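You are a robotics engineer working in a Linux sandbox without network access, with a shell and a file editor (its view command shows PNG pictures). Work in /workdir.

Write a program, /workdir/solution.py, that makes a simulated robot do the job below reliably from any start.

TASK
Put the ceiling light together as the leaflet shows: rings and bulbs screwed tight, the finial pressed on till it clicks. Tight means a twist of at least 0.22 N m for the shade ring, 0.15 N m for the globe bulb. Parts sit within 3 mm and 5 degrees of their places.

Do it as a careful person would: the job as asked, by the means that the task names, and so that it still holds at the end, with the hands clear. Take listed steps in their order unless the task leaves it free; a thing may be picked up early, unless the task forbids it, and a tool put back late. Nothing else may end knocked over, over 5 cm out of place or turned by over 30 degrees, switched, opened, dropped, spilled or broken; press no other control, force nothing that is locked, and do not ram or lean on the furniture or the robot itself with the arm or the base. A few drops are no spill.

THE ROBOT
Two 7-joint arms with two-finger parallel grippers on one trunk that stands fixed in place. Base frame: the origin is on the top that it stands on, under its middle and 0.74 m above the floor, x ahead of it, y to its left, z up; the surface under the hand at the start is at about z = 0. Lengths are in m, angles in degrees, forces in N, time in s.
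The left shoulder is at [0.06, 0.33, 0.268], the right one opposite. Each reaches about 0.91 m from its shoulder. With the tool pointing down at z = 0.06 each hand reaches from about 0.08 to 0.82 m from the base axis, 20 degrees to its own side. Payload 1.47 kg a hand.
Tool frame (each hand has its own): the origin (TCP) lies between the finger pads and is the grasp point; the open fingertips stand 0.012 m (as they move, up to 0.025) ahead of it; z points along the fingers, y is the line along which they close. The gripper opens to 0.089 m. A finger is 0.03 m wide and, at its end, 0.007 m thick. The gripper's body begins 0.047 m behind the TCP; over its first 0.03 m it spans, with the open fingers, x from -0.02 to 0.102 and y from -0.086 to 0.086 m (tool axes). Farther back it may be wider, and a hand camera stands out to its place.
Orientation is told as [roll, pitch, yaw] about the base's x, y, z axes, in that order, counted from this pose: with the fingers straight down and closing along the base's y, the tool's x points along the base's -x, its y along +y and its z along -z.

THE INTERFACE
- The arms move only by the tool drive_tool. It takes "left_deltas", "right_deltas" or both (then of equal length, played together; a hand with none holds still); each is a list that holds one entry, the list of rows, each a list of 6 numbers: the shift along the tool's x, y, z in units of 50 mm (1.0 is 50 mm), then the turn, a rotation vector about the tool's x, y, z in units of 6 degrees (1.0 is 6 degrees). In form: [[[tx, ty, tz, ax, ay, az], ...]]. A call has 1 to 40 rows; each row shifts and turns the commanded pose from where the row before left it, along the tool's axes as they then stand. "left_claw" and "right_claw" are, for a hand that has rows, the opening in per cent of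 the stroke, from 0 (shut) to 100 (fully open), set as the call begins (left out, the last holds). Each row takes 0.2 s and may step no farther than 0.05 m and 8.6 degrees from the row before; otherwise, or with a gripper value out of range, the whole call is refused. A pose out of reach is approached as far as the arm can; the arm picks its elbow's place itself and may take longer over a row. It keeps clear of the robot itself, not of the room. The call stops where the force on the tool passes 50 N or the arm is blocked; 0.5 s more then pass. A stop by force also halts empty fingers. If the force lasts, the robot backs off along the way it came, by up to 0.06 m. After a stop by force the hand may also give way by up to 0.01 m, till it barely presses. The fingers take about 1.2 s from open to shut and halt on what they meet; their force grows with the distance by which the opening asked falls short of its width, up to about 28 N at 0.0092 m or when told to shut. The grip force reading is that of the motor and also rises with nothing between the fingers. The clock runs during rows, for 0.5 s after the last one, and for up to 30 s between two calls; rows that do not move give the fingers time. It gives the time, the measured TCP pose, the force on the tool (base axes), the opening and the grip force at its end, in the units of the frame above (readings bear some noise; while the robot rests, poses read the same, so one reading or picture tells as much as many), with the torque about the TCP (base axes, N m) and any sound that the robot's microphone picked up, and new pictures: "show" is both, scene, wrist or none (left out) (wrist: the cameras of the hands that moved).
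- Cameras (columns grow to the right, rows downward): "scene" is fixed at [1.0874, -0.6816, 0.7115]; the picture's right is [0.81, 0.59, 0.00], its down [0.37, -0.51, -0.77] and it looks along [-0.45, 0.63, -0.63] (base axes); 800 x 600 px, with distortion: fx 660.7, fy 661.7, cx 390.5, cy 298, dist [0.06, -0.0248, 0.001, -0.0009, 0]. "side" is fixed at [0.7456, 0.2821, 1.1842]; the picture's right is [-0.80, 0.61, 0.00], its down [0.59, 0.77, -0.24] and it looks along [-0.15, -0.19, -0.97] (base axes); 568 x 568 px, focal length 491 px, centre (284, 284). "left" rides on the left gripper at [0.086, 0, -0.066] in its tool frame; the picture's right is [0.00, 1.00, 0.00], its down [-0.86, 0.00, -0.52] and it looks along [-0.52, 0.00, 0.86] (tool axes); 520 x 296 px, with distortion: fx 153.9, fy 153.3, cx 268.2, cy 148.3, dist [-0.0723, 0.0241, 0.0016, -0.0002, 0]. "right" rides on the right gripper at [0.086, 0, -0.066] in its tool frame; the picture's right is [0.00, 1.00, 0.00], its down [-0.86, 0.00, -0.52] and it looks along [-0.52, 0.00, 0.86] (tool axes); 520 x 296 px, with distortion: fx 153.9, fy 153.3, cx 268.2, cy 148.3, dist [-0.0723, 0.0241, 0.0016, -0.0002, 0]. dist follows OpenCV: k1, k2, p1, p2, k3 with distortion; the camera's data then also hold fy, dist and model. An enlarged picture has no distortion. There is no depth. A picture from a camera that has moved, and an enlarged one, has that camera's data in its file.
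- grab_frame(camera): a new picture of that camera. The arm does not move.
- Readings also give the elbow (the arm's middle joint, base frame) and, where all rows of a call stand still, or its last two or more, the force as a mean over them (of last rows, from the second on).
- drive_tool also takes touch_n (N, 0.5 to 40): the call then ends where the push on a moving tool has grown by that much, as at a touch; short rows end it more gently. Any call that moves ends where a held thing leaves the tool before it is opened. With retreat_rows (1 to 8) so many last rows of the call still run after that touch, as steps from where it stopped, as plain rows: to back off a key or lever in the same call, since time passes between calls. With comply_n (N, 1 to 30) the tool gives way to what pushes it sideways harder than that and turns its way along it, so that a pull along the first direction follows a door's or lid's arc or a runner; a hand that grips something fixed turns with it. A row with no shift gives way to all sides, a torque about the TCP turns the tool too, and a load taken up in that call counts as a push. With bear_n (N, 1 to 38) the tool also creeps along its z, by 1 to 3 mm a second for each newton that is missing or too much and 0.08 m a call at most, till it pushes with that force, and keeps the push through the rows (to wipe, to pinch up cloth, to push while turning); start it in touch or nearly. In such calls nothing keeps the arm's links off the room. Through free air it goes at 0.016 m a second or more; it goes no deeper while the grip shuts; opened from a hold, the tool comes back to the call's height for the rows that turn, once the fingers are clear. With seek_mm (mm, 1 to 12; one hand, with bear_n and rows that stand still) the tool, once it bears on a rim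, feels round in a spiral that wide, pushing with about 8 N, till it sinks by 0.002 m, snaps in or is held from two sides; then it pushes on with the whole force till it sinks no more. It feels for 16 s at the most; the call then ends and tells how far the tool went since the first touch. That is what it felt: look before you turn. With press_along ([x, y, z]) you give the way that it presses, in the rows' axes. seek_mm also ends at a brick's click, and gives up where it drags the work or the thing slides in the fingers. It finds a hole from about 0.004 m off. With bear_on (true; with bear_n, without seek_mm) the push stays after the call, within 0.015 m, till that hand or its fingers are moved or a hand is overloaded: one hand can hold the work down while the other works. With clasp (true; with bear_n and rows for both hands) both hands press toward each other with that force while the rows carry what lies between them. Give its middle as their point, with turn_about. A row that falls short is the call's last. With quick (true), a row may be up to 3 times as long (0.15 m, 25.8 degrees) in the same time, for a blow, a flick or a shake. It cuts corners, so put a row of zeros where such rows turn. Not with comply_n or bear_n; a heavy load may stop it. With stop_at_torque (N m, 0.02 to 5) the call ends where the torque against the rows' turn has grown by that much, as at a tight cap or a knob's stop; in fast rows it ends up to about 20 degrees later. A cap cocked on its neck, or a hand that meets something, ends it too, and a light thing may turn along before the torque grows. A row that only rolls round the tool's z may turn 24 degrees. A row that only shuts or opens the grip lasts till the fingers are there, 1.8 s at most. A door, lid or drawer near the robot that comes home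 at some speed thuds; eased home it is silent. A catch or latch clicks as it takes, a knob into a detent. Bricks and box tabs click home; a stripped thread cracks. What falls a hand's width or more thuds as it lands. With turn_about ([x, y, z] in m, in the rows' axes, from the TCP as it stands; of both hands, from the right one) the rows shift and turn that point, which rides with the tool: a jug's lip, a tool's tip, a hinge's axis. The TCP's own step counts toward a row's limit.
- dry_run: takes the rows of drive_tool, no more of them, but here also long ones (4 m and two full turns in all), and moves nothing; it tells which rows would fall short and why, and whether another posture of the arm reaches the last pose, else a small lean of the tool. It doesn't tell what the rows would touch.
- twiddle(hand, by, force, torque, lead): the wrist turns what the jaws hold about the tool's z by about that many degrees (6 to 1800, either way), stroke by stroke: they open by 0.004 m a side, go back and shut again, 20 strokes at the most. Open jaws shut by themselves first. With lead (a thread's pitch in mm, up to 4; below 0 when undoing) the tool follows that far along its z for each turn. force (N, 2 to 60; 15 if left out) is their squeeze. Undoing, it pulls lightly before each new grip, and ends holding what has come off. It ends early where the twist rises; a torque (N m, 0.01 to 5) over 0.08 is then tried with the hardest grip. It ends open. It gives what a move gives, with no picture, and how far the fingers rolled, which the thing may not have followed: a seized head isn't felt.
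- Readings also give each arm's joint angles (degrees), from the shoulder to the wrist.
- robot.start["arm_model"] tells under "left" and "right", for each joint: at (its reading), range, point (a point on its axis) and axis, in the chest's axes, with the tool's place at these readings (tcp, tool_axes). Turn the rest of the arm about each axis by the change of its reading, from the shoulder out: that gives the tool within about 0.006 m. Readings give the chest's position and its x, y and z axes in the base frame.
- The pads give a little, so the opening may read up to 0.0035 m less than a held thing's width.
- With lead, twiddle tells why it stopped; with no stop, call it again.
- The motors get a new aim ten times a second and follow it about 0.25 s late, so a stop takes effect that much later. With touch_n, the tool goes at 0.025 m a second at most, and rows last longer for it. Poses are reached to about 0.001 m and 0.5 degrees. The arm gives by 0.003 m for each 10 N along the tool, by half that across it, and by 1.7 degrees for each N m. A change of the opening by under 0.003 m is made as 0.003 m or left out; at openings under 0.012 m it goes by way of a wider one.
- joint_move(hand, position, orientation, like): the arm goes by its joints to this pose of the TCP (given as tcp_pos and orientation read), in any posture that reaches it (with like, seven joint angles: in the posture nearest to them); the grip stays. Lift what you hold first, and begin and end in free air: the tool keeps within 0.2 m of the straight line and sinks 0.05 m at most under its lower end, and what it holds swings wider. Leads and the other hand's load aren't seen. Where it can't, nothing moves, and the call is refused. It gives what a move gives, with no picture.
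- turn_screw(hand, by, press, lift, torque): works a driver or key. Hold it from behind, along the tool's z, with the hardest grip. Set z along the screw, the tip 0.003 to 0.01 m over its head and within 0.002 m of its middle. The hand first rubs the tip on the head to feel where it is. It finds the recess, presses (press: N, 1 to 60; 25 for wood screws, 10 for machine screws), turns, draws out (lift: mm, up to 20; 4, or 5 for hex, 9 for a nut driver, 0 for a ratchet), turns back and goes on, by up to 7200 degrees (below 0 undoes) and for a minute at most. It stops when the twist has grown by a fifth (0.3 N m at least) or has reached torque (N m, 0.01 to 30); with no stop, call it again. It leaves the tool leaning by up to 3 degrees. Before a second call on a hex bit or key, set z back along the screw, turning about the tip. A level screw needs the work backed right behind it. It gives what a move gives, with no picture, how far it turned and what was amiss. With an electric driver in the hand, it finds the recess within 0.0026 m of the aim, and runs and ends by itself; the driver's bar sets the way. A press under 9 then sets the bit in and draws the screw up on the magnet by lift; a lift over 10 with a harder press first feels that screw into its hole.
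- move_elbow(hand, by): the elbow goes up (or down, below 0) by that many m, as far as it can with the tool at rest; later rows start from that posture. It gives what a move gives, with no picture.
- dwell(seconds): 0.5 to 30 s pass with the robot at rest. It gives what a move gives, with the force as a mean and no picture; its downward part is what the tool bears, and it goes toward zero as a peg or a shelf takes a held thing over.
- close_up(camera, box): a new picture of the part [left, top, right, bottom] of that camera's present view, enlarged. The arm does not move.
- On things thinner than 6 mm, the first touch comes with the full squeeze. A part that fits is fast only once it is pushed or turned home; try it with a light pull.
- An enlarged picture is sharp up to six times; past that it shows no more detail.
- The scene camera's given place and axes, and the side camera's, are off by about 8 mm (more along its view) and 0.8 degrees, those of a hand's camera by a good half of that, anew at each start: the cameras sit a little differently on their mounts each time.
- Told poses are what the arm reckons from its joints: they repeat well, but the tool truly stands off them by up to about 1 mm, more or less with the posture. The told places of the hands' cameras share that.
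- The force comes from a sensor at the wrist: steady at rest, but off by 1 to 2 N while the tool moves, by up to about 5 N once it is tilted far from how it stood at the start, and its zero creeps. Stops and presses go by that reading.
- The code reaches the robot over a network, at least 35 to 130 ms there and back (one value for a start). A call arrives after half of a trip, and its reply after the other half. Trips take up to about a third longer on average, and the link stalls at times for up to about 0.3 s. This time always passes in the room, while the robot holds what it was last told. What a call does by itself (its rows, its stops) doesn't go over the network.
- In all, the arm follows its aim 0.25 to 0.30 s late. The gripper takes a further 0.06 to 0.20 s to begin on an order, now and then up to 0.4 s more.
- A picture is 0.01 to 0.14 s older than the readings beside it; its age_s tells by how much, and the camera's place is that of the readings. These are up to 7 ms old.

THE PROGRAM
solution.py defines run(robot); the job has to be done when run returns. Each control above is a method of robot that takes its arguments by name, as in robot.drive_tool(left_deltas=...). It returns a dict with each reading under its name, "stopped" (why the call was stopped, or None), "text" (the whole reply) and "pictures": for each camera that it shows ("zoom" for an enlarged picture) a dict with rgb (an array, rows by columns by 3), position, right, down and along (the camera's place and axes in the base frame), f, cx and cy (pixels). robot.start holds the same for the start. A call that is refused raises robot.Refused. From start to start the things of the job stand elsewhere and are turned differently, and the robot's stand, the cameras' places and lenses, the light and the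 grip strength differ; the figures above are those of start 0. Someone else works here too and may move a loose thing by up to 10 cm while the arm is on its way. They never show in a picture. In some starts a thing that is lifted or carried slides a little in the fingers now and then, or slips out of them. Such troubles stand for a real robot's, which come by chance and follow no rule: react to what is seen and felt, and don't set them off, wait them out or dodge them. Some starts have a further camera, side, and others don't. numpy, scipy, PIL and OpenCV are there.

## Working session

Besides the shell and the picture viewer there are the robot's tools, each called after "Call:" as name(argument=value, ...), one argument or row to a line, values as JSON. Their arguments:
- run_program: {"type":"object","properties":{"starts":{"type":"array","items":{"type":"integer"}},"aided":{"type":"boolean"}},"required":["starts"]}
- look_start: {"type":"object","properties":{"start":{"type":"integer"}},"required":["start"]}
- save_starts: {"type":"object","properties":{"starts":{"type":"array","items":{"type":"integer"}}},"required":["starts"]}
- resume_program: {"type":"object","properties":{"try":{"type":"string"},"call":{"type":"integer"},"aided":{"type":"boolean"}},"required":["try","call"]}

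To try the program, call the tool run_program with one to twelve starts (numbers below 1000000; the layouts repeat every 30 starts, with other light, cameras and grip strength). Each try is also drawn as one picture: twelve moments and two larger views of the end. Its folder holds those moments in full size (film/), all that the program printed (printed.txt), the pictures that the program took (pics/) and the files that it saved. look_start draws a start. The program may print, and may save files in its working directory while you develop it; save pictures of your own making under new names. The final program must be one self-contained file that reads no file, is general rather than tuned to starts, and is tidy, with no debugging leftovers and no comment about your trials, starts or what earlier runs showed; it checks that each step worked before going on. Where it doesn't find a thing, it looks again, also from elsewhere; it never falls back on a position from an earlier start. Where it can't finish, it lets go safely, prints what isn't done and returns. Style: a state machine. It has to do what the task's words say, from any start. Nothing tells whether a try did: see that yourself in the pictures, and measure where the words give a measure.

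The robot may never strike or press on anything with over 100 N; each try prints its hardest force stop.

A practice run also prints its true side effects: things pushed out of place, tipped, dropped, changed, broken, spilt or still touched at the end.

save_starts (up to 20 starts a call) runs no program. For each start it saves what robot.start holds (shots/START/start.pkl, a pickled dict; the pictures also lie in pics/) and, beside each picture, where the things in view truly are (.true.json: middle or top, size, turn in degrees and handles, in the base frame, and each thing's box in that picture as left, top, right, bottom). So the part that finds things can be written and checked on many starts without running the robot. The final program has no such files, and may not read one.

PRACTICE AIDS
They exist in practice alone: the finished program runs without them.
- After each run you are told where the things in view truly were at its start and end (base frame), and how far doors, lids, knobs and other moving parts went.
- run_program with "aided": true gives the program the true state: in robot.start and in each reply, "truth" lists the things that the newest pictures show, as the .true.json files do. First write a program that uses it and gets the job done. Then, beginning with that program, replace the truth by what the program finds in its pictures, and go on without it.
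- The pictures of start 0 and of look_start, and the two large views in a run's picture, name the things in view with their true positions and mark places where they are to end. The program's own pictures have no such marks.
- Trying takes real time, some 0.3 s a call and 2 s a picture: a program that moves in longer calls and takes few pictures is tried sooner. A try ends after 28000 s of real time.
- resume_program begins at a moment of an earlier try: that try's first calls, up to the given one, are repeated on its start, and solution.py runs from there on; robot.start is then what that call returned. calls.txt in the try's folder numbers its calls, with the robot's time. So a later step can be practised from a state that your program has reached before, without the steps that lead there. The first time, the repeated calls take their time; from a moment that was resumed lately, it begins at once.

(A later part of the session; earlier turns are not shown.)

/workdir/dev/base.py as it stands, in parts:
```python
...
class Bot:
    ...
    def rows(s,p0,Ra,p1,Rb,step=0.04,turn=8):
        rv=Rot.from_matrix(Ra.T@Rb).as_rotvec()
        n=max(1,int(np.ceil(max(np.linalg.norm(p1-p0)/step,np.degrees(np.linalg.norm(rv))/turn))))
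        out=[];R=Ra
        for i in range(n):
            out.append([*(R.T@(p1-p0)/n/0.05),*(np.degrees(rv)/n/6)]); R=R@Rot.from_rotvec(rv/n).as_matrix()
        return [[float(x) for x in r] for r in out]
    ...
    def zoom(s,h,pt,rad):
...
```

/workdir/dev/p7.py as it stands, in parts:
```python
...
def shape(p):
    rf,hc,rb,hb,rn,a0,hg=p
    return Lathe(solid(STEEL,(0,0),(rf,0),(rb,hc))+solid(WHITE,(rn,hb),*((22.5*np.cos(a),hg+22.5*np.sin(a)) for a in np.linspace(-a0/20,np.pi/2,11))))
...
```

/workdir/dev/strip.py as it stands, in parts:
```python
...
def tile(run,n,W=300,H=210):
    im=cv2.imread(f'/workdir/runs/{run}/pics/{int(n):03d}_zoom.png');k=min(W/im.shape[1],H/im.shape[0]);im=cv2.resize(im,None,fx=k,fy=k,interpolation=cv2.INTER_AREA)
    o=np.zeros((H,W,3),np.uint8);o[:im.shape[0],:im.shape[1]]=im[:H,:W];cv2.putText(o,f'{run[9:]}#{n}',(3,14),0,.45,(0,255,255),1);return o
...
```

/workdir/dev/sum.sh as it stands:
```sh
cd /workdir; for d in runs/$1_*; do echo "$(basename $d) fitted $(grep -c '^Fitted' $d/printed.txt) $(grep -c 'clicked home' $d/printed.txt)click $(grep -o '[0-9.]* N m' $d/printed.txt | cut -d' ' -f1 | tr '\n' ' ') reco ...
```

```bash
cd /workdir; sh dev/sum.sh 050
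```

```text
050_start270 fitted 14 1click 0.51 0.43 0.47 0.24 0.24 0.24  recov 1 The light is put together.
050_start271 fitted 14 1click 0.56 0.48 0.45 0.23 0.24 0.24  recov 1 The light is put together.
050_start272 fitted 14 1click 0.44 0.42 0.48 0.24 0.24 0.23  recov 0 The light is put together.
050_start273 fitted 14 1click 0.52 0.44 0.47 0.23 0.24 0.23  recov 2 The light is put together.
050_start274 fitted 14 1click 0.42 0.41 0.44 0.23 0.23 0.24  recov 2 The light is put together.
050_start275 fitted 14 1click 0.56 0.51 0.42 0.24 0.24 0.24  recov 2 The light is put together.
050_start276 fitted 14 1click 0.44 0.41 0.51 0.24 0.24 0.23  recov 0 The light is put together.
050_start277 fitted 14 1click 0.45 0.43 0.45 0.24 0.23 0.24  recov 3 The light is put together.
050_start278 fitted 14 1click 0.41 0.43 0.41 0.23 0.23 0.24  recov 0 The light is put together.
050_start279 fitted 14 1click 0.52 0.42 0.46 0.24 0.23 0.23  recov 1 The light is put together.
```

Call:
run_program(
  starts=[280,281,282,283,284,285,286,287,288,289],
)

```text
start 280: the program ran to its end; ended at 1051 s after 611 calls; force stops 0; side effects: none; picture: runs/051_start280/film.png
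truly, at the start (base frame, m): socket sleeve middle [0.701, -0.198, 0.029], turned 164.0 degrees; enamel shade middle [0.643, -0.401, 0.028], turned 169.0 degrees; socket sleeve middle [0.617, -0.167, 0.029], turned -112.0 degrees; enamel shade middle [0.427, -0.387, 0.028], turned 68.0 degrees; socket sleeve middle [0.542, -0.166, 0.029], turned 88.0 degrees; enamel shade middle [0.447, 0.393, 0.028], turned 87.0 degrees; stem tube middle [0.425, -0.185, 0.053], turned 90.0 degrees; shade ring middle [0.595, 0.325, 0.02], turned 90.0 degrees; shade ring middle [0.583, 0.482, 0.016], turned 149.0 degrees; shade ring middle [0.68, 0.325, 0.02], turned 90.0 degrees; globe bulb middle [0.665, 0.235, 0.05], turned 90.0 degrees; globe bulb middle [0.53, 0.245, 0.031], turned -3.0 degrees; globe bulb middle [0.36, 0.217, 0.027], turned 175.0 degrees; finial middle [0.714, 0.448, 0.023], turned -8.0 degrees; lamp canopy middle [0.55, 0.03, 0.068], turned 90.0 degrees; light leaflet middle [0.233, 0.043, 0.133], turned 90.0 degrees
truly, at the end (base frame, m): socket sleeve middle [0.458, 0.033, 0.049], turned 161.0 degrees; enamel shade middle [0.459, 0.033, 0.081], turned -73.0 degrees; socket sleeve middle [0.601, 0.11, 0.049], turned -84.0 degrees; enamel shade middle [0.597, -0.052, 0.081], turned 18.0 degrees; socket sleeve middle [0.596, -0.052, 0.049], turned 116.0 degrees; enamel shade middle [0.601, 0.11, 0.081], turned 84.0 degrees; stem tube middle [0.552, 0.031, 0.073], turned 53.0 degrees; shade ring middle [0.596, -0.053, 0.077], turned -116.0 degrees; shade ring middle [0.601, 0.11, 0.077], turned 176.0 degrees; shade ring middle [0.457, 0.033, 0.077], turned -116.0 degrees; globe bulb middle [0.457, 0.033, 0.109], turned -95.0 degrees; globe bulb middle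 [0.601, 0.11, 0.109], turned 79.0 degrees; globe bulb middle [0.596, -0.053, 0.109], turned 114.0 degrees; finial middle [0.551, 0.03, 0.131], turned 71.0 degrees; drop cloth middle [0.222, 0.59, 0.025], its own corners [[0.142, 0.687, 0.007], [0.19, 0.593, 0.001], [0.141, 0.512, 0.04], [0.304, 0.586, 0.003]], 16% lying open
Fitted: socket sleeve, seated.
Fitted: socket sleeve, seated.
Fitted: socket sleeve, seated.
Fitted: stem tube, seated.
Fitted: finial, clicked home.
Fitted: enamel shade, seated.
Fitted: enamel shade, seated.
Fitted: enamel shade, seated.
Fitted: shade ring, tightened to 0.43 N m.
Fitted: shade ring, tightened to 0.49 N m.
Fitted: shade ring, tightened to 0.52 N m.
Fitted: globe bulb, tightened to 0.23 N m.
Fitted: globe bulb, tightened to 0.24 N m.
Fitted: globe bulb, tightened to 0.23 N m.
The light is put together.

start 281: the program ran to its end; ended at 1059 s after 629 calls; force stops 0; side effects: none; picture: runs/051_start281/film.png
truly, at the start (base frame, m): socket sleeve middle [0.723, 0.076, 0.029], turned 90.0 degrees; enamel shade middle [0.646, -0.369, 0.028], turned -128.0 degrees; socket sleeve middle [0.701, -0.152, 0.029], turned -108.0 degrees; enamel shade middle [0.36, -0.32, 0.023], turned 71.0 degrees; socket sleeve middle [0.506, -0.217, 0.029], turned 62.0 degrees; enamel shade middle [0.407, 0.409, 0.028], turned 76.0 degrees; stem tube middle [0.425, -0.185, 0.053], turned 90.0 degrees; shade ring middle [0.595, 0.325, 0.02], turned 90.0 degrees; shade ring middle [0.646, 0.465, 0.02], turned 27.0 degrees; shade ring middle [0.68, 0.325, 0.02], turned 90.0 degrees; globe bulb middle [0.665, 0.235, 0.05], turned 90.0 degrees; globe bulb middle [0.565, 0.235, 0.05], turned 90.0 degrees; globe bulb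 middle [0.481, 0.269, 0.031], turned -81.0 degrees; finial middle [0.722, 0.127, 0.023], turned -158.0 degrees; lamp canopy middle [0.55, 0.03, 0.068], turned 90.0 degrees; light leaflet middle [0.232, 0.025, 0.133], turned 80.0 degrees
truly, at the end (base frame, m): socket sleeve middle [0.6, 0.109, 0.049], turned 72.0 degrees; enamel shade middle [0.457, 0.032, 0.081], turned -7.0 degrees; socket sleeve middle [0.457, 0.032, 0.049], turned -111.0 degrees; enamel shade middle [0.596, -0.053, 0.081], turned 21.0 degrees; socket sleeve middle [0.596, -0.053, 0.049], turned 105.0 degrees; enamel shade middle [0.599, 0.108, 0.081], turned 132.0 degrees; stem tube middle [0.551, 0.029, 0.073], turned 72.0 degrees; shade ring middle [0.457, 0.032, 0.077], turned -115.0 degrees; shade ring middle [0.6, 0.109, 0.077], turned 31.0 degrees; shade ring middle [0.595, -0.054, 0.077], turned -131.0 degrees; globe bulb middle [0.457, 0.032, 0.109], turned 173.0 degrees; globe bulb middle [0.6, 0.109, 0.109], turned -83.0 degrees; globe bulb middle [0.595, -0.054, 0.109], turned 143.0 degrees; finial middle [0.551, 0.029, 0.131], turned 122.0 degrees; drop cloth middle [0.222, 0.59, 0.025], its own corners [[0.142, 0.687, 0.007], [0.19, 0.593, 0.001], [0.141, 0.512, 0.04], [0.304, 0.586, 0.003]], 16% lying open
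Fitted: socket sleeve, seated.
Fitted: socket sleeve, seated.
Fitted: socket sleeve, seated.
Fitted: stem tube, seated.
Fitted: finial, clicked home.
Fitted: enamel shade, seated.
Fitted: enamel shade, seated.
Fitted: enamel shade, seated.
Fitted: shade ring, tightened to 0.44 N m.
Fitted: shade ring, tightened to 0.41 N m.
Fitted: shade ring, tightened to 0.49 N m.
Fitted: globe bulb, tightened to 0.23 N m.
Fitted: globe bulb, tightened to 0.23 N m.
Fitted: globe bulb, tightened to 0.23 N m.
The light is put together.

start 282: the program ran to its end; ended at 1083 s after 598 calls; force stops 0; side effects: none; picture: runs/051_start282/film.png
truly, at the start (base frame, m): socket sleeve middle [0.62, -0.235, 0.029], turned 90.0 degrees; enamel shade middle [0.615, -0.403, 0.028], turned -35.0 degrees; socket sleeve middle [0.538, -0.235, 0.029], turned 90.0 degrees; enamel shade middle [0.327, -0.363, 0.026], turned 79.0 degrees; socket sleeve middle [0.46, -0.294, 0.029], turned 5.0 degrees; enamel shade middle [0.355, 0.35, 0.028], turned 58.0 degrees; stem tube middle [0.375, -0.235, 0.053], turned 90.0 degrees; shade ring middle [0.545, 0.275, 0.02], turned 90.0 degrees; shade ring middle [0.557, 0.404, 0.02], turned -127.0 degrees; shade ring middle [0.63, 0.275, 0.02], turned 90.0 degrees; globe bulb middle [0.615, 0.185, 0.05], turned 90.0 degrees; globe bulb middle [0.355, 0.202, 0.031], turned -81.0 degrees; globe bulb middle [0.415, 0.185, 0.05], turned 90.0 degrees; finial middle [0.649, 0.342, 0.023], turned -84.0 degrees; lamp canopy middle [0.5, -0.02, 0.068], turned 90.0 degrees; lamp work board middle [0.505, -0.02, 0.015], turned 90.0 degrees
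truly, at the end (base frame, m): socket sleeve middle [0.545, -0.104, 0.049], turned 93.0 degrees; enamel shade middle [0.407, -0.017, 0.081], turned 23.0 degrees; socket sleeve middle [0.55, 0.059, 0.049], turned 87.0 degrees; enamel shade middle [0.545, -0.104, 0.081], turned 31.0 degrees; socket sleeve middle [0.407, -0.018, 0.049], turned 48.0 degrees; enamel shade middle [0.551, 0.059, 0.081], turned 114.0 degrees; stem tube middle [0.501, -0.021, 0.073], turned 147.0 degrees; shade ring middle [0.545, -0.104, 0.077], turned -129.0 degrees; shade ring middle [0.55, 0.059, 0.077], turned -166.0 degrees; shade ring middle [0.406, -0.018, 0.077], turned -85.0 degrees; globe bulb middle [0.406, -0.018, 0.109], turned 173.0 degrees; globe bulb middle [0.55, 0.059, 0.109], turned 125.0 degrees; globe bulb middle [0.545, -0.104, 0.109], turned -150.0 degrees; finial middle [0.5, -0.021, 0.131], turned 65.0 degrees; drop cloth middle [0.172, 0.54, 0.025], its own corners [[0.092, 0.637, 0.007], [0.14, 0.543, 0.001], [0.091, 0.462, 0.04], [0.254, 0.536, 0.003]], 16% lying open
Fitted: socket sleeve, seated.
Fitted: socket sleeve, seated.
Fitted: socket sleeve, seated.
Fitted: stem tube, seated.
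Fitted: finial, clicked home.
Fitted: enamel shade, seated.
Fitted: enamel shade, seated.
Fitted: enamel shade, seated.
Fitted: shade ring, tightened to 0.44 N m.
Fitted: shade ring, tightened to 0.45 N m.
Fitted: shade ring, tightened to 0.45 N m.
Fitted: globe bulb, tightened to 0.24 N m.
Fitted: globe bulb, tightened to 0.23 N m.
Fitted: globe bulb, tightened to 0.24 N m.
The light is put together.

start 283: the program ran to its end; ended at 1055 s after 591 calls; force stops 0; side effects: none; picture: runs/051_start283/film.png
truly, at the start (base frame, m): socket sleeve middle [0.714, -0.077, 0.029], turned -11.0 degrees; enamel shade middle [0.658, -0.301, 0.028], turned -143.0 degrees; socket sleeve middle [0.588, -0.085, 0.029], turned 90.0 degrees; enamel shade middle [0.446, -0.32, 0.025], turned -133.0 degrees; socket sleeve middle [0.506, -0.085, 0.029], turned 90.0 degrees; enamel shade middle [0.457, 0.546, 0.028], turned 75.0 degrees; stem tube middle [0.425, -0.085, 0.053], turned 90.0 degrees; shade ring middle [0.595, 0.425, 0.02], turned 90.0 degrees; shade ring middle [0.61, 0.563, 0.02], turned -18.0 degrees; shade ring middle [0.68, 0.425, 0.02], turned 90.0 degrees; globe bulb middle [0.665, 0.335, 0.05], turned 90.0 degrees; globe bulb middle [0.565, 0.335, 0.05], turned 90.0 degrees; globe bulb middle [0.338, 0.317, 0.019], turned -164.0 degrees; finial middle [0.679, 0.555, 0.023], turned -138.0 degrees; light leaflet middle [0.225, 0.065, 0.133], turned 93.0 degrees; lamp canopy middle [0.55, 0.13, 0.068], turned 90.0 degrees
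truly, at the end (base frame, m): socket sleeve middle [0.6, 0.212, 0.049], turned 2.0 degrees; enamel shade middle [0.458, 0.133, 0.081], turned -99.0 degrees; socket sleeve middle [0.596, 0.049, 0.049], turned 74.0 degrees; enamel shade middle [0.596, 0.049, 0.081], turned -120.0 degrees; socket sleeve middle [0.458, 0.133, 0.049], turned 89.0 degrees; enamel shade middle [0.601, 0.211, 0.081], turned 178.0 degrees; stem tube middle [0.551, 0.131, 0.073], turned -178.0 degrees; shade ring middle [0.596, 0.048, 0.077], turned 81.0 degrees; shade ring middle [0.457, 0.133, 0.077], turned 139.0 degrees; shade ring middle [0.6, 0.211, 0.077], turned -145.0 degrees; globe bulb middle [0.457, 0.133, 0.109], turned -172.0 degrees; globe bulb middle [0.6, 0.211, 0.109], turned 96.0 degrees; globe bulb middle [0.596, 0.048, 0.109], turned 82.0 degrees; finial middle [0.551, 0.131, 0.131], turned 113.0 degrees; lamp canopy middle [0.551, 0.131, 0.068], turned 89.0 degrees; drop cloth middle [0.222, 0.69, 0.025], its own corners [[0.142, 0.787, 0.007], [0.19, 0.693, 0.001], [0.141, 0.612, 0.04], [0.304, 0.686, 0.003]], 16% lying open
Fitted: socket sleeve, seated.
Fitted: socket sleeve, seated.
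Fitted: socket sleeve, seated.
Fitted: stem tube, seated.
Fitted: finial, clicked home.
Fitted: enamel shade, seated.
Fitted: enamel shade, seated.
Fitted: enamel shade, seated.
Fitted: shade ring, tightened to 0.41 N m.
Fitted: shade ring, tightened to 0.42 N m.
Fitted: shade ring, tightened to 0.52 N m.
Fitted: globe bulb, tightened to 0.23 N m.
Fitted: globe bulb, tightened to 0.24 N m.
Fitted: globe bulb, tightened to 0.23 N m.
The light is put together.

start 284: the program ran to its end; ended at 1037 s after 595 calls; force stops 0; side effects: none; picture: runs/051_start284/film.png
truly, at the start (base frame, m): socket sleeve middle [0.718, -0.213, 0.029], turned -70.0 degrees; enamel shade middle [0.671, -0.402, 0.028], turned -180.0 degrees; socket sleeve middle [0.627, -0.207, 0.029], turned 44.0 degrees; enamel shade middle [0.399, -0.348, 0.028], turned 73.0 degrees; socket sleeve middle [0.506, -0.185, 0.029], turned 90.0 degrees; enamel shade middle [0.478, 0.415, 0.028], turned 178.0 degrees; stem tube middle [0.425, -0.185, 0.053], turned 90.0 degrees; shade ring middle [0.4, 0.267, 0.02], turned -16.0 degrees; shade ring middle [0.648, 0.504, 0.008], turned -175.0 degrees; shade ring middle [0.674, 0.334, 0.02], turned -136.0 degrees; globe bulb middle [0.619, 0.212, 0.031], turned -172.0 degrees; globe bulb middle [0.565, 0.235, 0.05], turned 90.0 degrees; globe bulb middle [0.509, 0.302, 0.031], turned 47.0 degrees; finial middle [0.68, 0.412, 0.029], turned 90.0 degrees; light leaflet middle [0.231, -0.022, 0.133], turned 85.0 degrees; lamp canopy middle [0.55, 0.03, 0.068], turned 90.0 degrees
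truly, at the end (base frame, m): socket sleeve middle [0.459, 0.036, 0.049], turned -32.0 degrees; enamel shade middle [0.459, 0.036, 0.081], turned -65.0 degrees; socket sleeve middle [0.593, -0.055, 0.049], turned 39.0 degrees; enamel shade middle [0.593, -0.056, 0.081], turned 25.0 degrees; socket sleeve middle [0.605, 0.107, 0.049], turned 71.0 degrees; enamel shade middle [0.605, 0.107, 0.081], turned 160.0 degrees; stem tube middle [0.552, 0.029, 0.073], turned 54.0 degrees; shade ring middle [0.593, -0.055, 0.077], turned 140.0 degrees; shade ring middle [0.605, 0.107, 0.077], turned -174.0 degrees; shade ring middle [0.458, 0.036, 0.077], turned 16.0 degrees; globe bulb middle [0.458, 0.036, 0.109], turned 166.0 degrees; globe bulb middle [0.605, 0.107, 0.109], turned -83.0 degrees; globe bulb middle [0.593, -0.055, 0.109], turned 5.0 degrees; finial middle [0.552, 0.029, 0.131], turned 70.0 degrees; drop cloth middle [0.222, 0.59, 0.025], its own corners [[0.142, 0.687, 0.007], [0.19, 0.593, 0.001], [0.141, 0.512, 0.04], [0.304, 0.586, 0.003]], 16% lying open
Fitted: socket sleeve, seated.
Fitted: socket sleeve, seated.
Fitted: socket sleeve, seated.
Fitted: stem tube, seated.
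Fitted: finial, clicked home.
Fitted: enamel shade, seated.
Fitted: enamel shade, seated.
Fitted: enamel shade, seated.
Fitted: shade ring, tightened to 0.47 N m.
Fitted: shade ring, tightened to 0.51 N m.
Fitted: shade ring, tightened to 0.42 N m.
Fitted: globe bulb, tightened to 0.23 N m.
Fitted: globe bulb, tightened to 0.24 N m.
Fitted: globe bulb, tightened to 0.24 N m.
The light is put together.

start 285: the program ran to its end; ended at 1085 s after 618 calls; force stops 0; side effects: none; picture: runs/051_start285/film.png
truly, at the start (base frame, m): socket sleeve middle [0.673, -0.254, 0.029], turned -18.0 degrees; enamel shade middle [0.616, -0.432, 0.028], turned -86.0 degrees; socket sleeve middle [0.57, -0.253, 0.029], turned 67.0 degrees; enamel shade middle [0.357, -0.367, 0.028], turned -75.0 degrees; socket sleeve middle [0.456, -0.235, 0.029], turned 90.0 degrees; enamel shade middle [0.404, 0.399, 0.028], turned -8.0 degrees; stem tube middle [0.375, -0.235, 0.053], turned 90.0 degrees; shade ring middle [0.521, 0.273, 0.02], turned -55.0 degrees; shade ring middle [0.546, 0.373, 0.02], turned 57.0 degrees; shade ring middle [0.63, 0.275, 0.02], turned 90.0 degrees; globe bulb middle [0.553, 0.177, 0.031], turned -151.0 degrees; globe bulb middle [0.43, 0.259, 0.031], turned -3.0 degrees; globe bulb middle [0.273, 0.338, 0.019], turned -63.0 degrees; finial middle [0.672, 0.385, 0.023], turned 74.0 degrees; lamp canopy middle [0.5, -0.02, 0.068], turned 90.0 degrees; lamp work board middle [0.505, -0.02, 0.015], turned 90.0 degrees
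truly, at the end (base frame, m): socket sleeve middle [0.407, -0.016, 0.049], turned 39.0 degrees; enamel shade middle [0.407, -0.015, 0.081], turned -16.0 degrees; socket sleeve middle [0.552, 0.06, 0.049], turned 106.0 degrees; enamel shade middle [0.545, -0.102, 0.081], turned -153.0 degrees; socket sleeve middle [0.545, -0.102, 0.049], turned 73.0 degrees; enamel shade middle [0.551, 0.06, 0.081], turned -26.0 degrees; stem tube middle [0.5, -0.019, 0.073], turned 141.0 degrees; shade ring middle [0.544, -0.103, 0.077], turned 93.0 degrees; shade ring middle [0.551, 0.06, 0.077], turned 90.0 degrees; shade ring middle [0.407, -0.015, 0.077], turned -145.0 degrees; globe bulb middle [0.407, -0.015, 0.109], turned 123.0 degrees; globe bulb middle [0.551, 0.06, 0.109], turned 39.0 degrees; globe bulb middle [0.544, -0.103, 0.109], turned 140.0 degrees; finial middle [0.501, -0.019, 0.131], turned 99.0 degrees; drop cloth middle [0.172, 0.54, 0.025], its own corners [[0.092, 0.637, 0.007], [0.14, 0.543, 0.001], [0.091, 0.462, 0.04], [0.254, 0.536, 0.003]], 16% lying open
Fitted: socket sleeve, seated.
Fitted: socket sleeve, seated.
Fitted: socket sleeve, seated.
Fitted: stem tube, seated.
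Fitted: finial, clicked home.
Fitted: enamel shade, seated.
Fitted: enamel shade, seated.
Fitted: enamel shade, seated.
Fitted: shade ring, tightened to 0.44 N m.
Fitted: shade ring, tightened to 0.45 N m.
Fitted: shade ring, tightened to 0.55 N m.
Fitted: globe bulb, tightened to 0.23 N m.
Fitted: globe bulb, tightened to 0.23 N m.
Fitted: globe bulb, tightened to 0.24 N m.
The light is put together.

start 286: the program ran to its end; ended at 1072 s after 620 calls; force stops 0; side effects: none; picture: runs/051_start286/film.png
truly, at the start (base frame, m): socket sleeve middle [0.626, -0.214, 0.029], turned -1.0 degrees; enamel shade middle [0.601, -0.414, 0.028], turned -120.0 degrees; socket sleeve middle [0.538, -0.235, 0.029], turned 90.0 degrees; enamel shade middle [0.393, -0.441, 0.028], turned 19.0 degrees; socket sleeve middle [0.469, -0.219, 0.029], turned -95.0 degrees; enamel shade middle [0.33, 0.315, 0.027], turned 156.0 degrees; stem tube middle [0.375, -0.235, 0.053], turned 90.0 degrees; shade ring middle [0.473, 0.282, 0.02], turned -7.0 degrees; shade ring middle [0.501, 0.373, 0.02], turned -27.0 degrees; shade ring middle [0.63, 0.275, 0.02], turned 90.0 degrees; globe bulb middle [0.615, 0.185, 0.05], turned 90.0 degrees; globe bulb middle [0.515, 0.185, 0.05], turned 90.0 degrees; globe bulb middle [0.565, 0.266, 0.031], turned 4.0 degrees; finial middle [0.63, 0.362, 0.029], turned 90.0 degrees; light leaflet middle [0.208, -0.066, 0.133], turned 91.0 degrees; lamp canopy middle [0.5, -0.02, 0.068], turned 90.0 degrees
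truly, at the end (base frame, m): socket sleeve middle [0.548, 0.062, 0.049], turned -2.0 degrees; enamel shade middle [0.406, -0.018, 0.081], turned -61.0 degrees; socket sleeve middle [0.406, -0.018, 0.049], turned 119.0 degrees; enamel shade middle [0.546, -0.101, 0.081], turned 137.0 degrees; socket sleeve middle [0.546, -0.1, 0.049], turned -66.0 degrees; enamel shade middle [0.547, 0.061, 0.081], turned -159.0 degrees; stem tube middle [0.499, -0.019, 0.073], turned 120.0 degrees; shade ring middle [0.547, 0.062, 0.077], turned 31.0 degrees; shade ring middle [0.546, -0.101, 0.077], turned 99.0 degrees; shade ring middle [0.406, -0.018, 0.077], turned 156.0 degrees; globe bulb middle [0.406, -0.018, 0.109], turned -86.0 degrees; globe bulb middle [0.547, 0.062, 0.109], turned 156.0 degrees; globe bulb middle [0.546, -0.101, 0.109], turned 52.0 degrees; finial middle [0.5, -0.019, 0.131], turned 88.0 degrees; drop cloth middle [0.172, 0.54, 0.025], its own corners [[0.092, 0.637, 0.007], [0.14, 0.543, 0.001], [0.091, 0.462, 0.04], [0.254, 0.536, 0.003]], 16% lying open
Fitted: socket sleeve, seated.
Fitted: socket sleeve, seated.
Fitted: socket sleeve, seated.
Fitted: stem tube, seated.
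Fitted: finial, clicked home.
Fitted: enamel shade, seated.
Fitted: enamel shade, seated.
Fitted: enamel shade, seated.
Fitted: shade ring, tightened to 0.46 N m.
Fitted: shade ring, tightened to 0.41 N m.
Fitted: shade ring, tightened to 0.45 N m.
Fitted: globe bulb, tightened to 0.24 N m.
Fitted: globe bulb, tightened to 0.23 N m.
Fitted: globe bulb, tightened to 0.24 N m.
The light is put together.

start 287: the program ran to its end; ended at 1124 s after 646 calls; force stops 0; side effects: none; picture: runs/051_start287/film.png
truly, at the start (base frame, m): socket sleeve middle [0.709, -0.155, 0.029], turned -175.0 degrees; enamel shade middle [0.582, -0.374, 0.028], turned -171.0 degrees; socket sleeve middle [0.588, -0.185, 0.029], turned 90.0 degrees; enamel shade middle [0.387, -0.309, 0.028], turned -36.0 degrees; socket sleeve middle [0.501, -0.164, 0.029], turned 65.0 degrees; enamel shade middle [0.467, 0.385, 0.028], turned 90.0 degrees; stem tube middle [0.425, -0.185, 0.053], turned 90.0 degrees; shade ring middle [0.595, 0.325, 0.02], turned 90.0 degrees; shade ring middle [0.595, 0.412, 0.02], turned 90.0 degrees; shade ring middle [0.68, 0.325, 0.02], turned 90.0 degrees; globe bulb middle [0.434, 0.259, 0.031], turned -163.0 degrees; globe bulb middle [0.528, 0.257, 0.031], turned -170.0 degrees; globe bulb middle [0.355, 0.28, 0.019], turned 177.0 degrees; finial middle [0.676, 0.467, 0.023], turned 34.0 degrees; light leaflet middle [0.242, 0.111, 0.133], turned 90.0 degrees; lamp canopy middle [0.55, 0.03, 0.068], turned 90.0 degrees
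truly, at the end (base frame, m): socket sleeve middle [0.601, 0.11, 0.049], turned 168.0 degrees; enamel shade middle [0.457, 0.033, 0.081], turned -129.0 degrees; socket sleeve middle [0.596, -0.053, 0.049], turned 88.0 degrees; enamel shade middle [0.596, -0.052, 0.081], turned -98.0 degrees; socket sleeve middle [0.457, 0.032, 0.049], turned 78.0 degrees; enamel shade middle [0.601, 0.109, 0.081], turned 132.0 degrees; stem tube middle [0.552, 0.03, 0.073], turned 135.0 degrees; shade ring middle [0.457, 0.032, 0.077], turned -163.0 degrees; shade ring middle [0.601, 0.109, 0.077], turned 123.0 degrees; shade ring middle [0.596, -0.053, 0.077], turned -115.0 degrees; globe bulb middle [0.457, 0.032, 0.109], turned -67.0 degrees; globe bulb middle [0.601, 0.109, 0.109], turned 128.0 degrees; globe bulb middle [0.596, -0.053, 0.109], turned -51.0 degrees; finial middle [0.551, 0.029, 0.131], turned 99.0 degrees; drop cloth middle [0.222, 0.59, 0.025], its own corners [[0.142, 0.687, 0.007], [0.19, 0.593, 0.001], [0.141, 0.512, 0.04], [0.304, 0.586, 0.003]], 16% lying open
Fitted: socket sleeve, seated.
Fitted: socket sleeve, seated.
Fitted: socket sleeve, seated.
Fitted: stem tube, seated.
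Fitted: finial, clicked home.
Fitted: enamel shade, seated.
Fitted: enamel shade, seated.
Fitted: enamel shade, seated.
Fitted: shade ring, tightened to 0.48 N m.
Fitted: shade ring, tightened to 0.46 N m.
Fitted: shade ring, tightened to 0.52 N m.
Fitted: globe bulb, tightened to 0.24 N m.
Fitted: globe bulb, tightened to 0.23 N m.
Fitted: globe bulb, tightened to 0.24 N m.
The light is put together.

start 288: the program ran to its end; ended at 1086 s after 594 calls; force stops 0; side effects: none; picture: runs/051_start288/film.png
truly, at the start (base frame, m): socket sleeve middle [0.717, -0.185, 0.029], turned -75.0 degrees; enamel shade middle [0.669, -0.329, 0.028], turned -35.0 degrees; socket sleeve middle [0.634, -0.167, 0.029], turned -27.0 degrees; enamel shade middle [0.42, -0.344, 0.028], turned -141.0 degrees; socket sleeve middle [0.506, -0.185, 0.029], turned 90.0 degrees; enamel shade middle [0.378, 0.374, 0.026], turned -87.0 degrees; stem tube middle [0.425, -0.185, 0.053], turned 90.0 degrees; shade ring middle [0.595, 0.325, 0.02], turned 90.0 degrees; shade ring middle [0.61, 0.465, 0.02], turned -7.0 degrees; shade ring middle [0.68, 0.325, 0.02], turned 90.0 degrees; globe bulb middle [0.665, 0.235, 0.05], turned 90.0 degrees; globe bulb middle [0.499, 0.271, 0.031], turned 74.0 degrees; globe bulb middle [0.404, 0.233, 0.03], turned 101.0 degrees; finial middle [0.697, 0.426, 0.023], turned 68.0 degrees; lamp canopy middle [0.55, 0.03, 0.068], turned 90.0 degrees; lamp work board middle [0.555, 0.03, 0.015], turned 90.0 degrees
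truly, at the end (base frame, m): socket sleeve middle [0.457, 0.033, 0.049], turned -32.0 degrees; enamel shade middle [0.457, 0.033, 0.081], turned 69.0 degrees; socket sleeve middle [0.596, -0.051, 0.049], turned -14.0 degrees; enamel shade middle [0.596, -0.052, 0.081], turned 132.0 degrees; socket sleeve middle [0.6, 0.111, 0.049], turned 103.0 degrees; enamel shade middle [0.6, 0.11, 0.081], turned -18.0 degrees; stem tube middle [0.551, 0.03, 0.073], turned 51.0 degrees; shade ring middle [0.596, -0.052, 0.077], turned -166.0 degrees; shade ring middle [0.6, 0.111, 0.077], turned 12.0 degrees; shade ring middle [0.457, 0.034, 0.077], turned -101.0 degrees; globe bulb middle [0.457, 0.034, 0.109], turned -54.0 degrees; globe bulb middle [0.6, 0.111, 0.109], turned 112.0 degrees; globe bulb middle [0.596, -0.052, 0.109], turned 97.0 degrees; finial middle [0.551, 0.031, 0.131], turned 84.0 degrees; drop cloth middle [0.222, 0.59, 0.025], its own corners [[0.142, 0.687, 0.007], [0.19, 0.593, 0.001], [0.141, 0.512, 0.04], [0.304, 0.586, 0.003]], 16% lying open
Fitted: socket sleeve, seated.
Fitted: socket sleeve, seated.
Fitted: socket sleeve, seated.
Fitted: stem tube, seated.
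Fitted: finial, clicked home.
Fitted: enamel shade, seated.
Fitted: enamel shade, seated.
Fitted: enamel shade, seated.
Fitted: shade ring, tightened to 0.41 N m.
Fitted: shade ring, tightened to 0.42 N m.
Fitted: shade ring, tightened to 0.41 N m.
Fitted: globe bulb, tightened to 0.23 N m.
Fitted: globe bulb, tightened to 0.24 N m.
Fitted: globe bulb, tightened to 0.24 N m.
The light is put together.

start 289: the program ran to its end; ended at 1316 s after 738 calls; force stops 0; side effects: none; picture: runs/051_start289/film.png
truly, at the start (base frame, m): socket sleeve middle [0.615, -0.096, 0.029], turned 152.0 degrees; enamel shade middle [0.593, -0.332, 0.028], turned -53.0 degrees; socket sleeve middle [0.54, -0.167, 0.029], turned 89.0 degrees; enamel shade middle [0.42, -0.275, 0.028], turned 90.0 degrees; socket sleeve middle [0.456, -0.135, 0.029], turned 90.0 degrees; enamel shade middle [0.323, 0.407, 0.025], turned 23.0 degrees; stem tube middle [0.375, -0.135, 0.053], turned 90.0 degrees; shade ring middle [0.467, 0.296, 0.02], turned -171.0 degrees; shade ring middle [0.567, 0.552, 0.008], turned -14.0 degrees; shade ring middle [0.544, 0.364, 0.02], turned -168.0 degrees; globe bulb middle [0.611, 0.35, 0.031], turned 154.0 degrees; globe bulb middle [0.565, 0.283, 0.031], turned -15.0 degrees; globe bulb middle [0.329, 0.272, 0.028], turned 166.0 degrees; finial middle [0.673, 0.434, 0.023], turned 45.0 degrees; lamp canopy middle [0.5, 0.08, 0.068], turned 90.0 degrees; lamp work board middle [0.505, 0.08, 0.015], turned 90.0 degrees
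truly, at the end (base frame, m): socket sleeve middle [0.408, 0.084, 0.049], turned -166.0 degrees; enamel shade middle [0.408, 0.083, 0.081], turned -11.0 degrees; socket sleeve middle [0.546, -0.002, 0.049], turned 87.0 degrees; enamel shade middle [0.546, -0.002, 0.081], turned 26.0 degrees; socket sleeve middle [0.551, 0.16, 0.049], turned 87.0 degrees; enamel shade middle [0.55, 0.16, 0.081], turned 93.0 degrees; stem tube middle [0.502, 0.081, 0.073], turned 90.0 degrees; shade ring middle [0.407, 0.084, 0.077], turned 86.0 degrees; shade ring middle [0.545, -0.002, 0.077], turned 83.0 degrees; shade ring middle [0.551, 0.161, 0.077], turned 167.0 degrees; globe bulb middle [0.407, 0.084, 0.109], turned -114.0 degrees; globe bulb middle [0.551, 0.161, 0.109], turned -164.0 degrees; globe bulb middle [0.545, -0.002, 0.109], turned -12.0 degrees; finial middle [0.501, 0.081, 0.131], turned -113.0 degrees
Fitted: socket sleeve, seated.
Fitted: socket sleeve, seated.
Fitted: socket sleeve, seated.
Fitted: stem tube, seated.
Fitted: finial, clicked home.
Fitted: enamel shade, seated.
Fitted: enamel shade, seated.
Fitted: enamel shade, seated.
Fitted: shade ring, tightened to 0.47 N m.
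Fitted: shade ring, tightened to 0.43 N m.
Fitted: shade ring, tightened to 0.41 N m.
Fitted: globe bulb, tightened to 0.23 N m.
Fitted: globe bulb, tightened to 0.24 N m.
Fitted: globe bulb, tightened to 0.24 N m.
The light is put together.
```

```bash
cd /workdir; sh dev/sum.sh 051; ls runs/051_start289 ; ls runs/051_start289/pics | head -5; cat dev/seq.py; for d in runs/049_* runs/050_* runs/051_*; do grep -B7 -A0 dwell $d/calls.txt | awk -v d=$(basename $d) '{ if ($1=="--") next; s=s" "substr($4,1,1); if ($4=="dwell") {print d, $1, $2, s; s=""} }'; done
```

```text
051_start280 fitted 14 1click 0.43 0.49 0.52 0.23 0.24 0.23  recov 0 The light is put together.
051_start281 fitted 14 1click 0.44 0.41 0.49 0.23 0.23 0.23  recov 2 The light is put together.
051_start282 fitted 14 1click 0.44 0.45 0.45 0.24 0.23 0.24  recov 0 The light is put together.
051_start283 fitted 14 1click 0.41 0.42 0.52 0.23 0.24 0.23  recov 0 The light is put together.
051_start284 fitted 14 1click 0.47 0.51 0.42 0.23 0.24 0.24  recov 1 The light is put together.
051_start285 fitted 14 1click 0.44 0.45 0.55 0.23 0.23 0.24  recov 0 The light is put together.
051_start286 fitted 14 1click 0.46 0.41 0.45 0.24 0.23 0.24  recov 1 The light is put together.
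051_start287 fitted 14 1click 0.48 0.46 0.52 0.24 0.23 0.24  recov 1 The light is put together.
051_start288 fitted 14 1click 0.41 0.42 0.41 0.23 0.24 0.24  recov 0 The light is put together.
051_start289 fitted 14 1click 0.47 0.43 0.41 0.23 0.24 0.24  recov 4 The light is put together.
calls.txt
film
film.png
pics
printed.txt
solution.py
000_left.json
000_left.png
000_right.json
000_right.png
000_scene.json
import sys,glob,os,cv2,json,numpy as np
d=f'/workdir/runs/{sys.argv[1]}/';a,b=int(sys.argv[2]),int(sys.argv[3])
calls=[l.split() for l in open(d+'calls.txt') if 'close_up' in l]
fs=sorted(glob.glob(d+'pics/*zoom.png'),key=lambda f:int(os.path.basename(f).split('_')[0]))
W,H=250,190;T=[]
for c,f in zip(calls,fs):
    if a<=int(c[0])<=b:
        im=cv2.imread(f);k=min(W/im.shape[1],H/im.shape[0]);im=cv2.resize(im,None,fx=k,fy=k,interpolation=cv2.INTER_AREA);o=np.zeros((H,W,3),np.uint8);o[:im.shape[0],:im.shape[1]]=im[:H,:W]
        cv2.putText(o,f'{c[0]} {c[1]}s {os.path.basename(f)[:-9]}',(3,14),0,.5,(0,255,255),1);T.append(o)
T+=[np.zeros((H,W,3),np.uint8)]*(-len(T)%5)
cv2.imwrite('/workdir/tmp/a.png',np.vstack([np.hstack(T[k:k+5]) for k in range(0,len(T),5)]))
049_start266 291 501.5  d c c c d c c d
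049_start268 65 145.8  d c c c d c c d
049_start269 40 85.4  d c c c d c c d
049_start269 58 134.8  c d c c d d d d
049_start269 570 1084.8  c d d d d d d d
050_start270 372 650.2  d c c c d c c d
050_start271 184 311.1  d c c c d c c d
050_start273 40 78.7  d c c c d c c d
050_start273 579 978.6  c d c c d d d d
050_start274 139 223.0  d c c c d c c d
050_start274 164 256.2  c j j d c c c d
050_start275 214 349.9  c d c c d d d d
050_start275 232 378.9  c d c c d d d d
050_start277 89 167.6  d c c c d c c d
050_start277 200 336.0  c d c c d d d d
050_start277 505 929.2  c d c c d d d d
050_start279 312 533.9  d c c c d c c d
051_start281 156 271.8  c d d d d d d d
051_start281 170 296.4  c j j d c c c d
051_start284 65 123.3  c c c d d c c d
051_start286 141 243.5  d c c c d c c d
051_start287 192 323.2  d c c c d c c d
051_start289 351 612.2  c d d d d d d d
051_start289 368 636.4  d c c c d c c d
051_start289 381 660.1  d c c c d c c d
051_start289 391 682.1  c j j d c c c d
```

View /workdir/runs/051_start289/film.png

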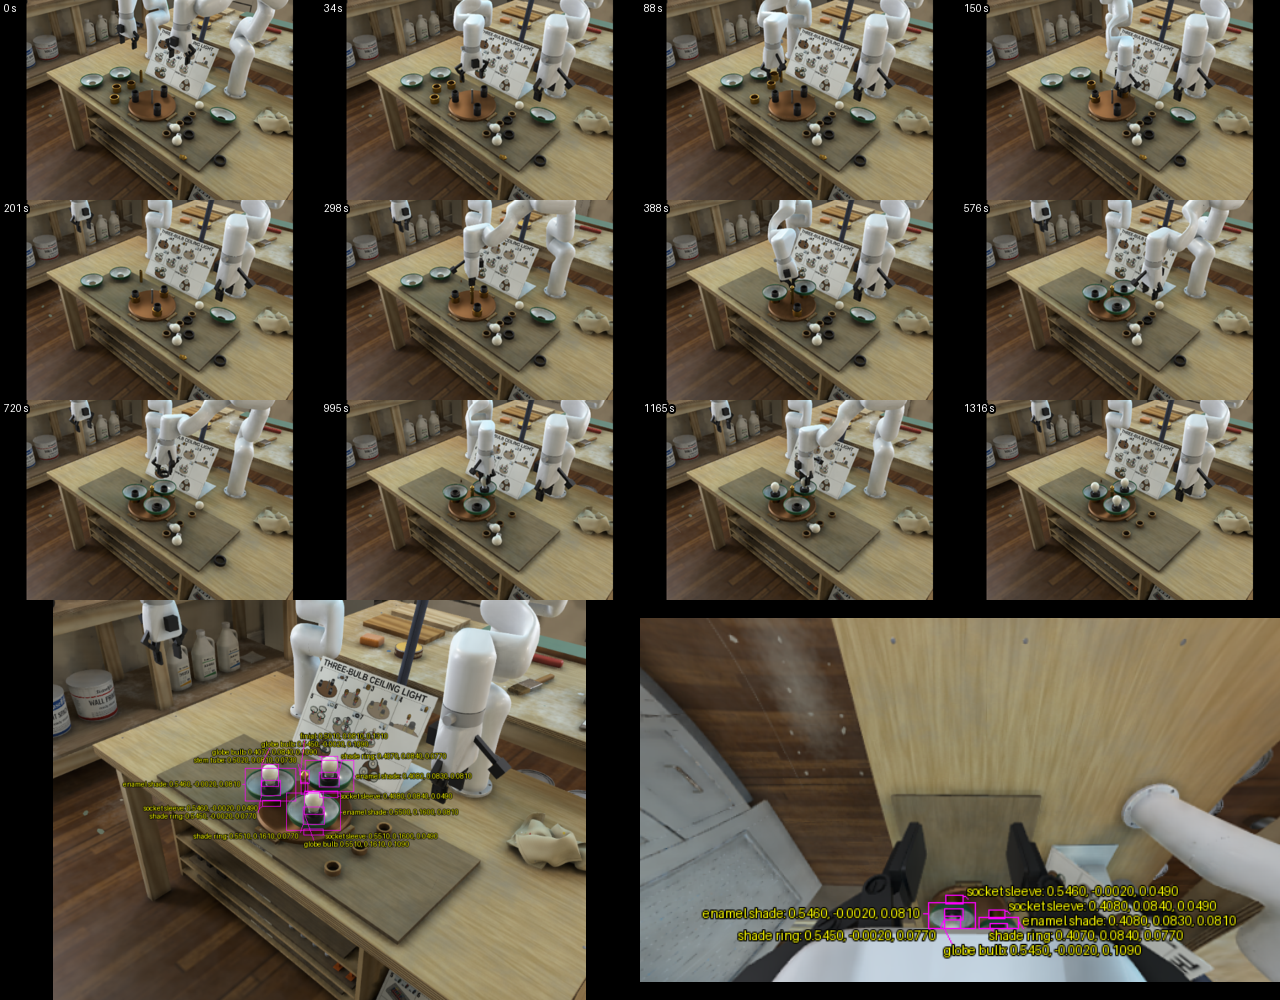

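```bash
cd /workdir; cat > dev/rec.py <<'EOF'
import glob,os,cv2,numpy as np
cases=[('049_start269',58),('049_start269',570),('050_start273',579),('050_start275',214),('050_start275',232),('050_start277',200),('050_start277',505),('051_start281',156),('051_start289',351)]
W,H=230,170;rows=[]
for run,n in cases:
    d=f'/workdir/runs/{run}/'
    L=[l.split() for l in open(d+'calls.txt')]
    print(run,n,' | '.join(f'{l[0]} {l[1]} {l[3][:5]}' for l in L[n-9:n+5]))
    calls=[l for l in L if 'close_up' in l]
    fs=sorted(glob.glob(d+'pics/*zoom.png'),key=lambda f:int(os.path.basename(f).split('_')[0]))
    pairs=list(zip(calls,fs))
    sel=[p for p in pairs if int(p[0][0])<n][-2:]+[p for p in pairs if int(p[0][0])>n][:4]
    T=[]
    for c,f in sel:
        im=cv2.imread(f);k=min(W/im.shape[1],H/im.shape[0]);im=cv2.resize(im,None,fx=k,fy=k,interpolation=cv2.INTER_AREA);o=np.zeros((H,W,3),np.uint8);o[:im.shape[0],:im.shape[1]]=im[:H,:W]
        cv2.putText(o,f'{run[-3:]} #{c[0]} {c[1]}s',(3,14),0,.5,(0,255,255),1);T.append(o)
    rows.append(np.hstack(T))
cv2.imwrite('/workdir/tmp/a.png',np.vstack(rows))
EOF
python3 dev/rec.py
```

```text
049_start269 58 50 123.1 close | 51 123.7 close | 52 125.6 drive | 53 125.6 close | 54 125.7 close | 55 128.8 drive | 56 130.7 drive | 57 132.8 drive | 58 134.8 dwell | 59 136.0 drive | 60 137.2 drive | 61 137.3 close | 62 137.3 close | 63 138.8 close
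049_start269 570 562 1051.8 close | 563 1051.8 close | 564 1054.3 drive | 565 1055.8 drive | 566 1063.2 drive | 567 1064.4 drive | 568 1081.6 drive | 569 1082.8 drive | 570 1084.8 dwell | 571 1086.0 drive | 572 1087.6 drive | 573 1088.8 drive | 574 1088.8 close | 575 1088.9 close
050_start273 579 571 966.8 close | 572 966.9 close | 573 968.7 drive | 574 968.7 close | 575 968.8 close | 576 973.0 drive | 577 974.9 drive | 578 976.6 drive | 579 978.6 dwell | 580 980.2 drive | 581 981.5 drive | 582 981.6 close | 583 981.6 close | 584 982.8 close
050_start275 214 206 338.4 close | 207 338.4 close | 208 340.2 drive | 209 340.2 close | 210 340.3 close | 211 345.1 drive | 212 346.5 drive | 213 347.9 drive | 214 349.9 dwell | 215 351.9 drive | 216 353.1 drive | 217 353.2 close | 218 353.2 close | 219 354.4 close
050_start275 232 224 366.4 close | 225 366.5 close | 226 368.4 drive | 227 368.4 close | 228 368.5 close | 229 373.4 drive | 230 374.8 drive | 231 376.9 drive | 232 378.9 dwell | 233 380.1 drive | 234 380.2 close | 235 380.2 close | 236 381.4 close | 237 381.4 close
050_start277 200 192 322.7 close | 193 322.9 close | 194 324.8 drive | 195 324.9 close | 196 325.1 close | 197 329.7 drive | 198 331.2 drive | 199 333.9 drive | 200 336.0 dwell | 201 337.6 drive | 202 337.7 close | 203 337.8 close | 204 339.0 close | 205 339.2 close
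050_start277 505 497 916.2 close | 498 916.4 close | 499 918.4 drive | 500 918.5 close | 501 918.7 close | 502 923.0 drive | 503 925.1 drive | 504 927.1 drive | 505 929.2 dwell | 506 930.9 drive | 507 932.2 drive | 508 932.4 close | 509 932.6 close | 510 934.2 close
051_start281 156 148 244.1 close | 149 244.2 close | 150 246.0 drive | 151 247.6 drive | 152 249.9 drive | 153 251.2 drive | 154 268.4 drive | 155 269.6 drive | 156 271.8 dwell | 157 273.0 drive | 158 275.4 drive | 159 276.6 drive | 160 276.6 close | 161 276.7 close
051_start289 351 343 592.6 close | 344 592.7 close | 345 594.4 drive | 346 596.3 drive | 347 600.1 drive | 348 601.4 drive | 349 608.9 drive | 350 610.2 drive | 351 612.2 dwell | 352 613.4 drive | 353 615.4 drive | 354 616.6 drive | 355 616.7 close | 356 616.8 close
```

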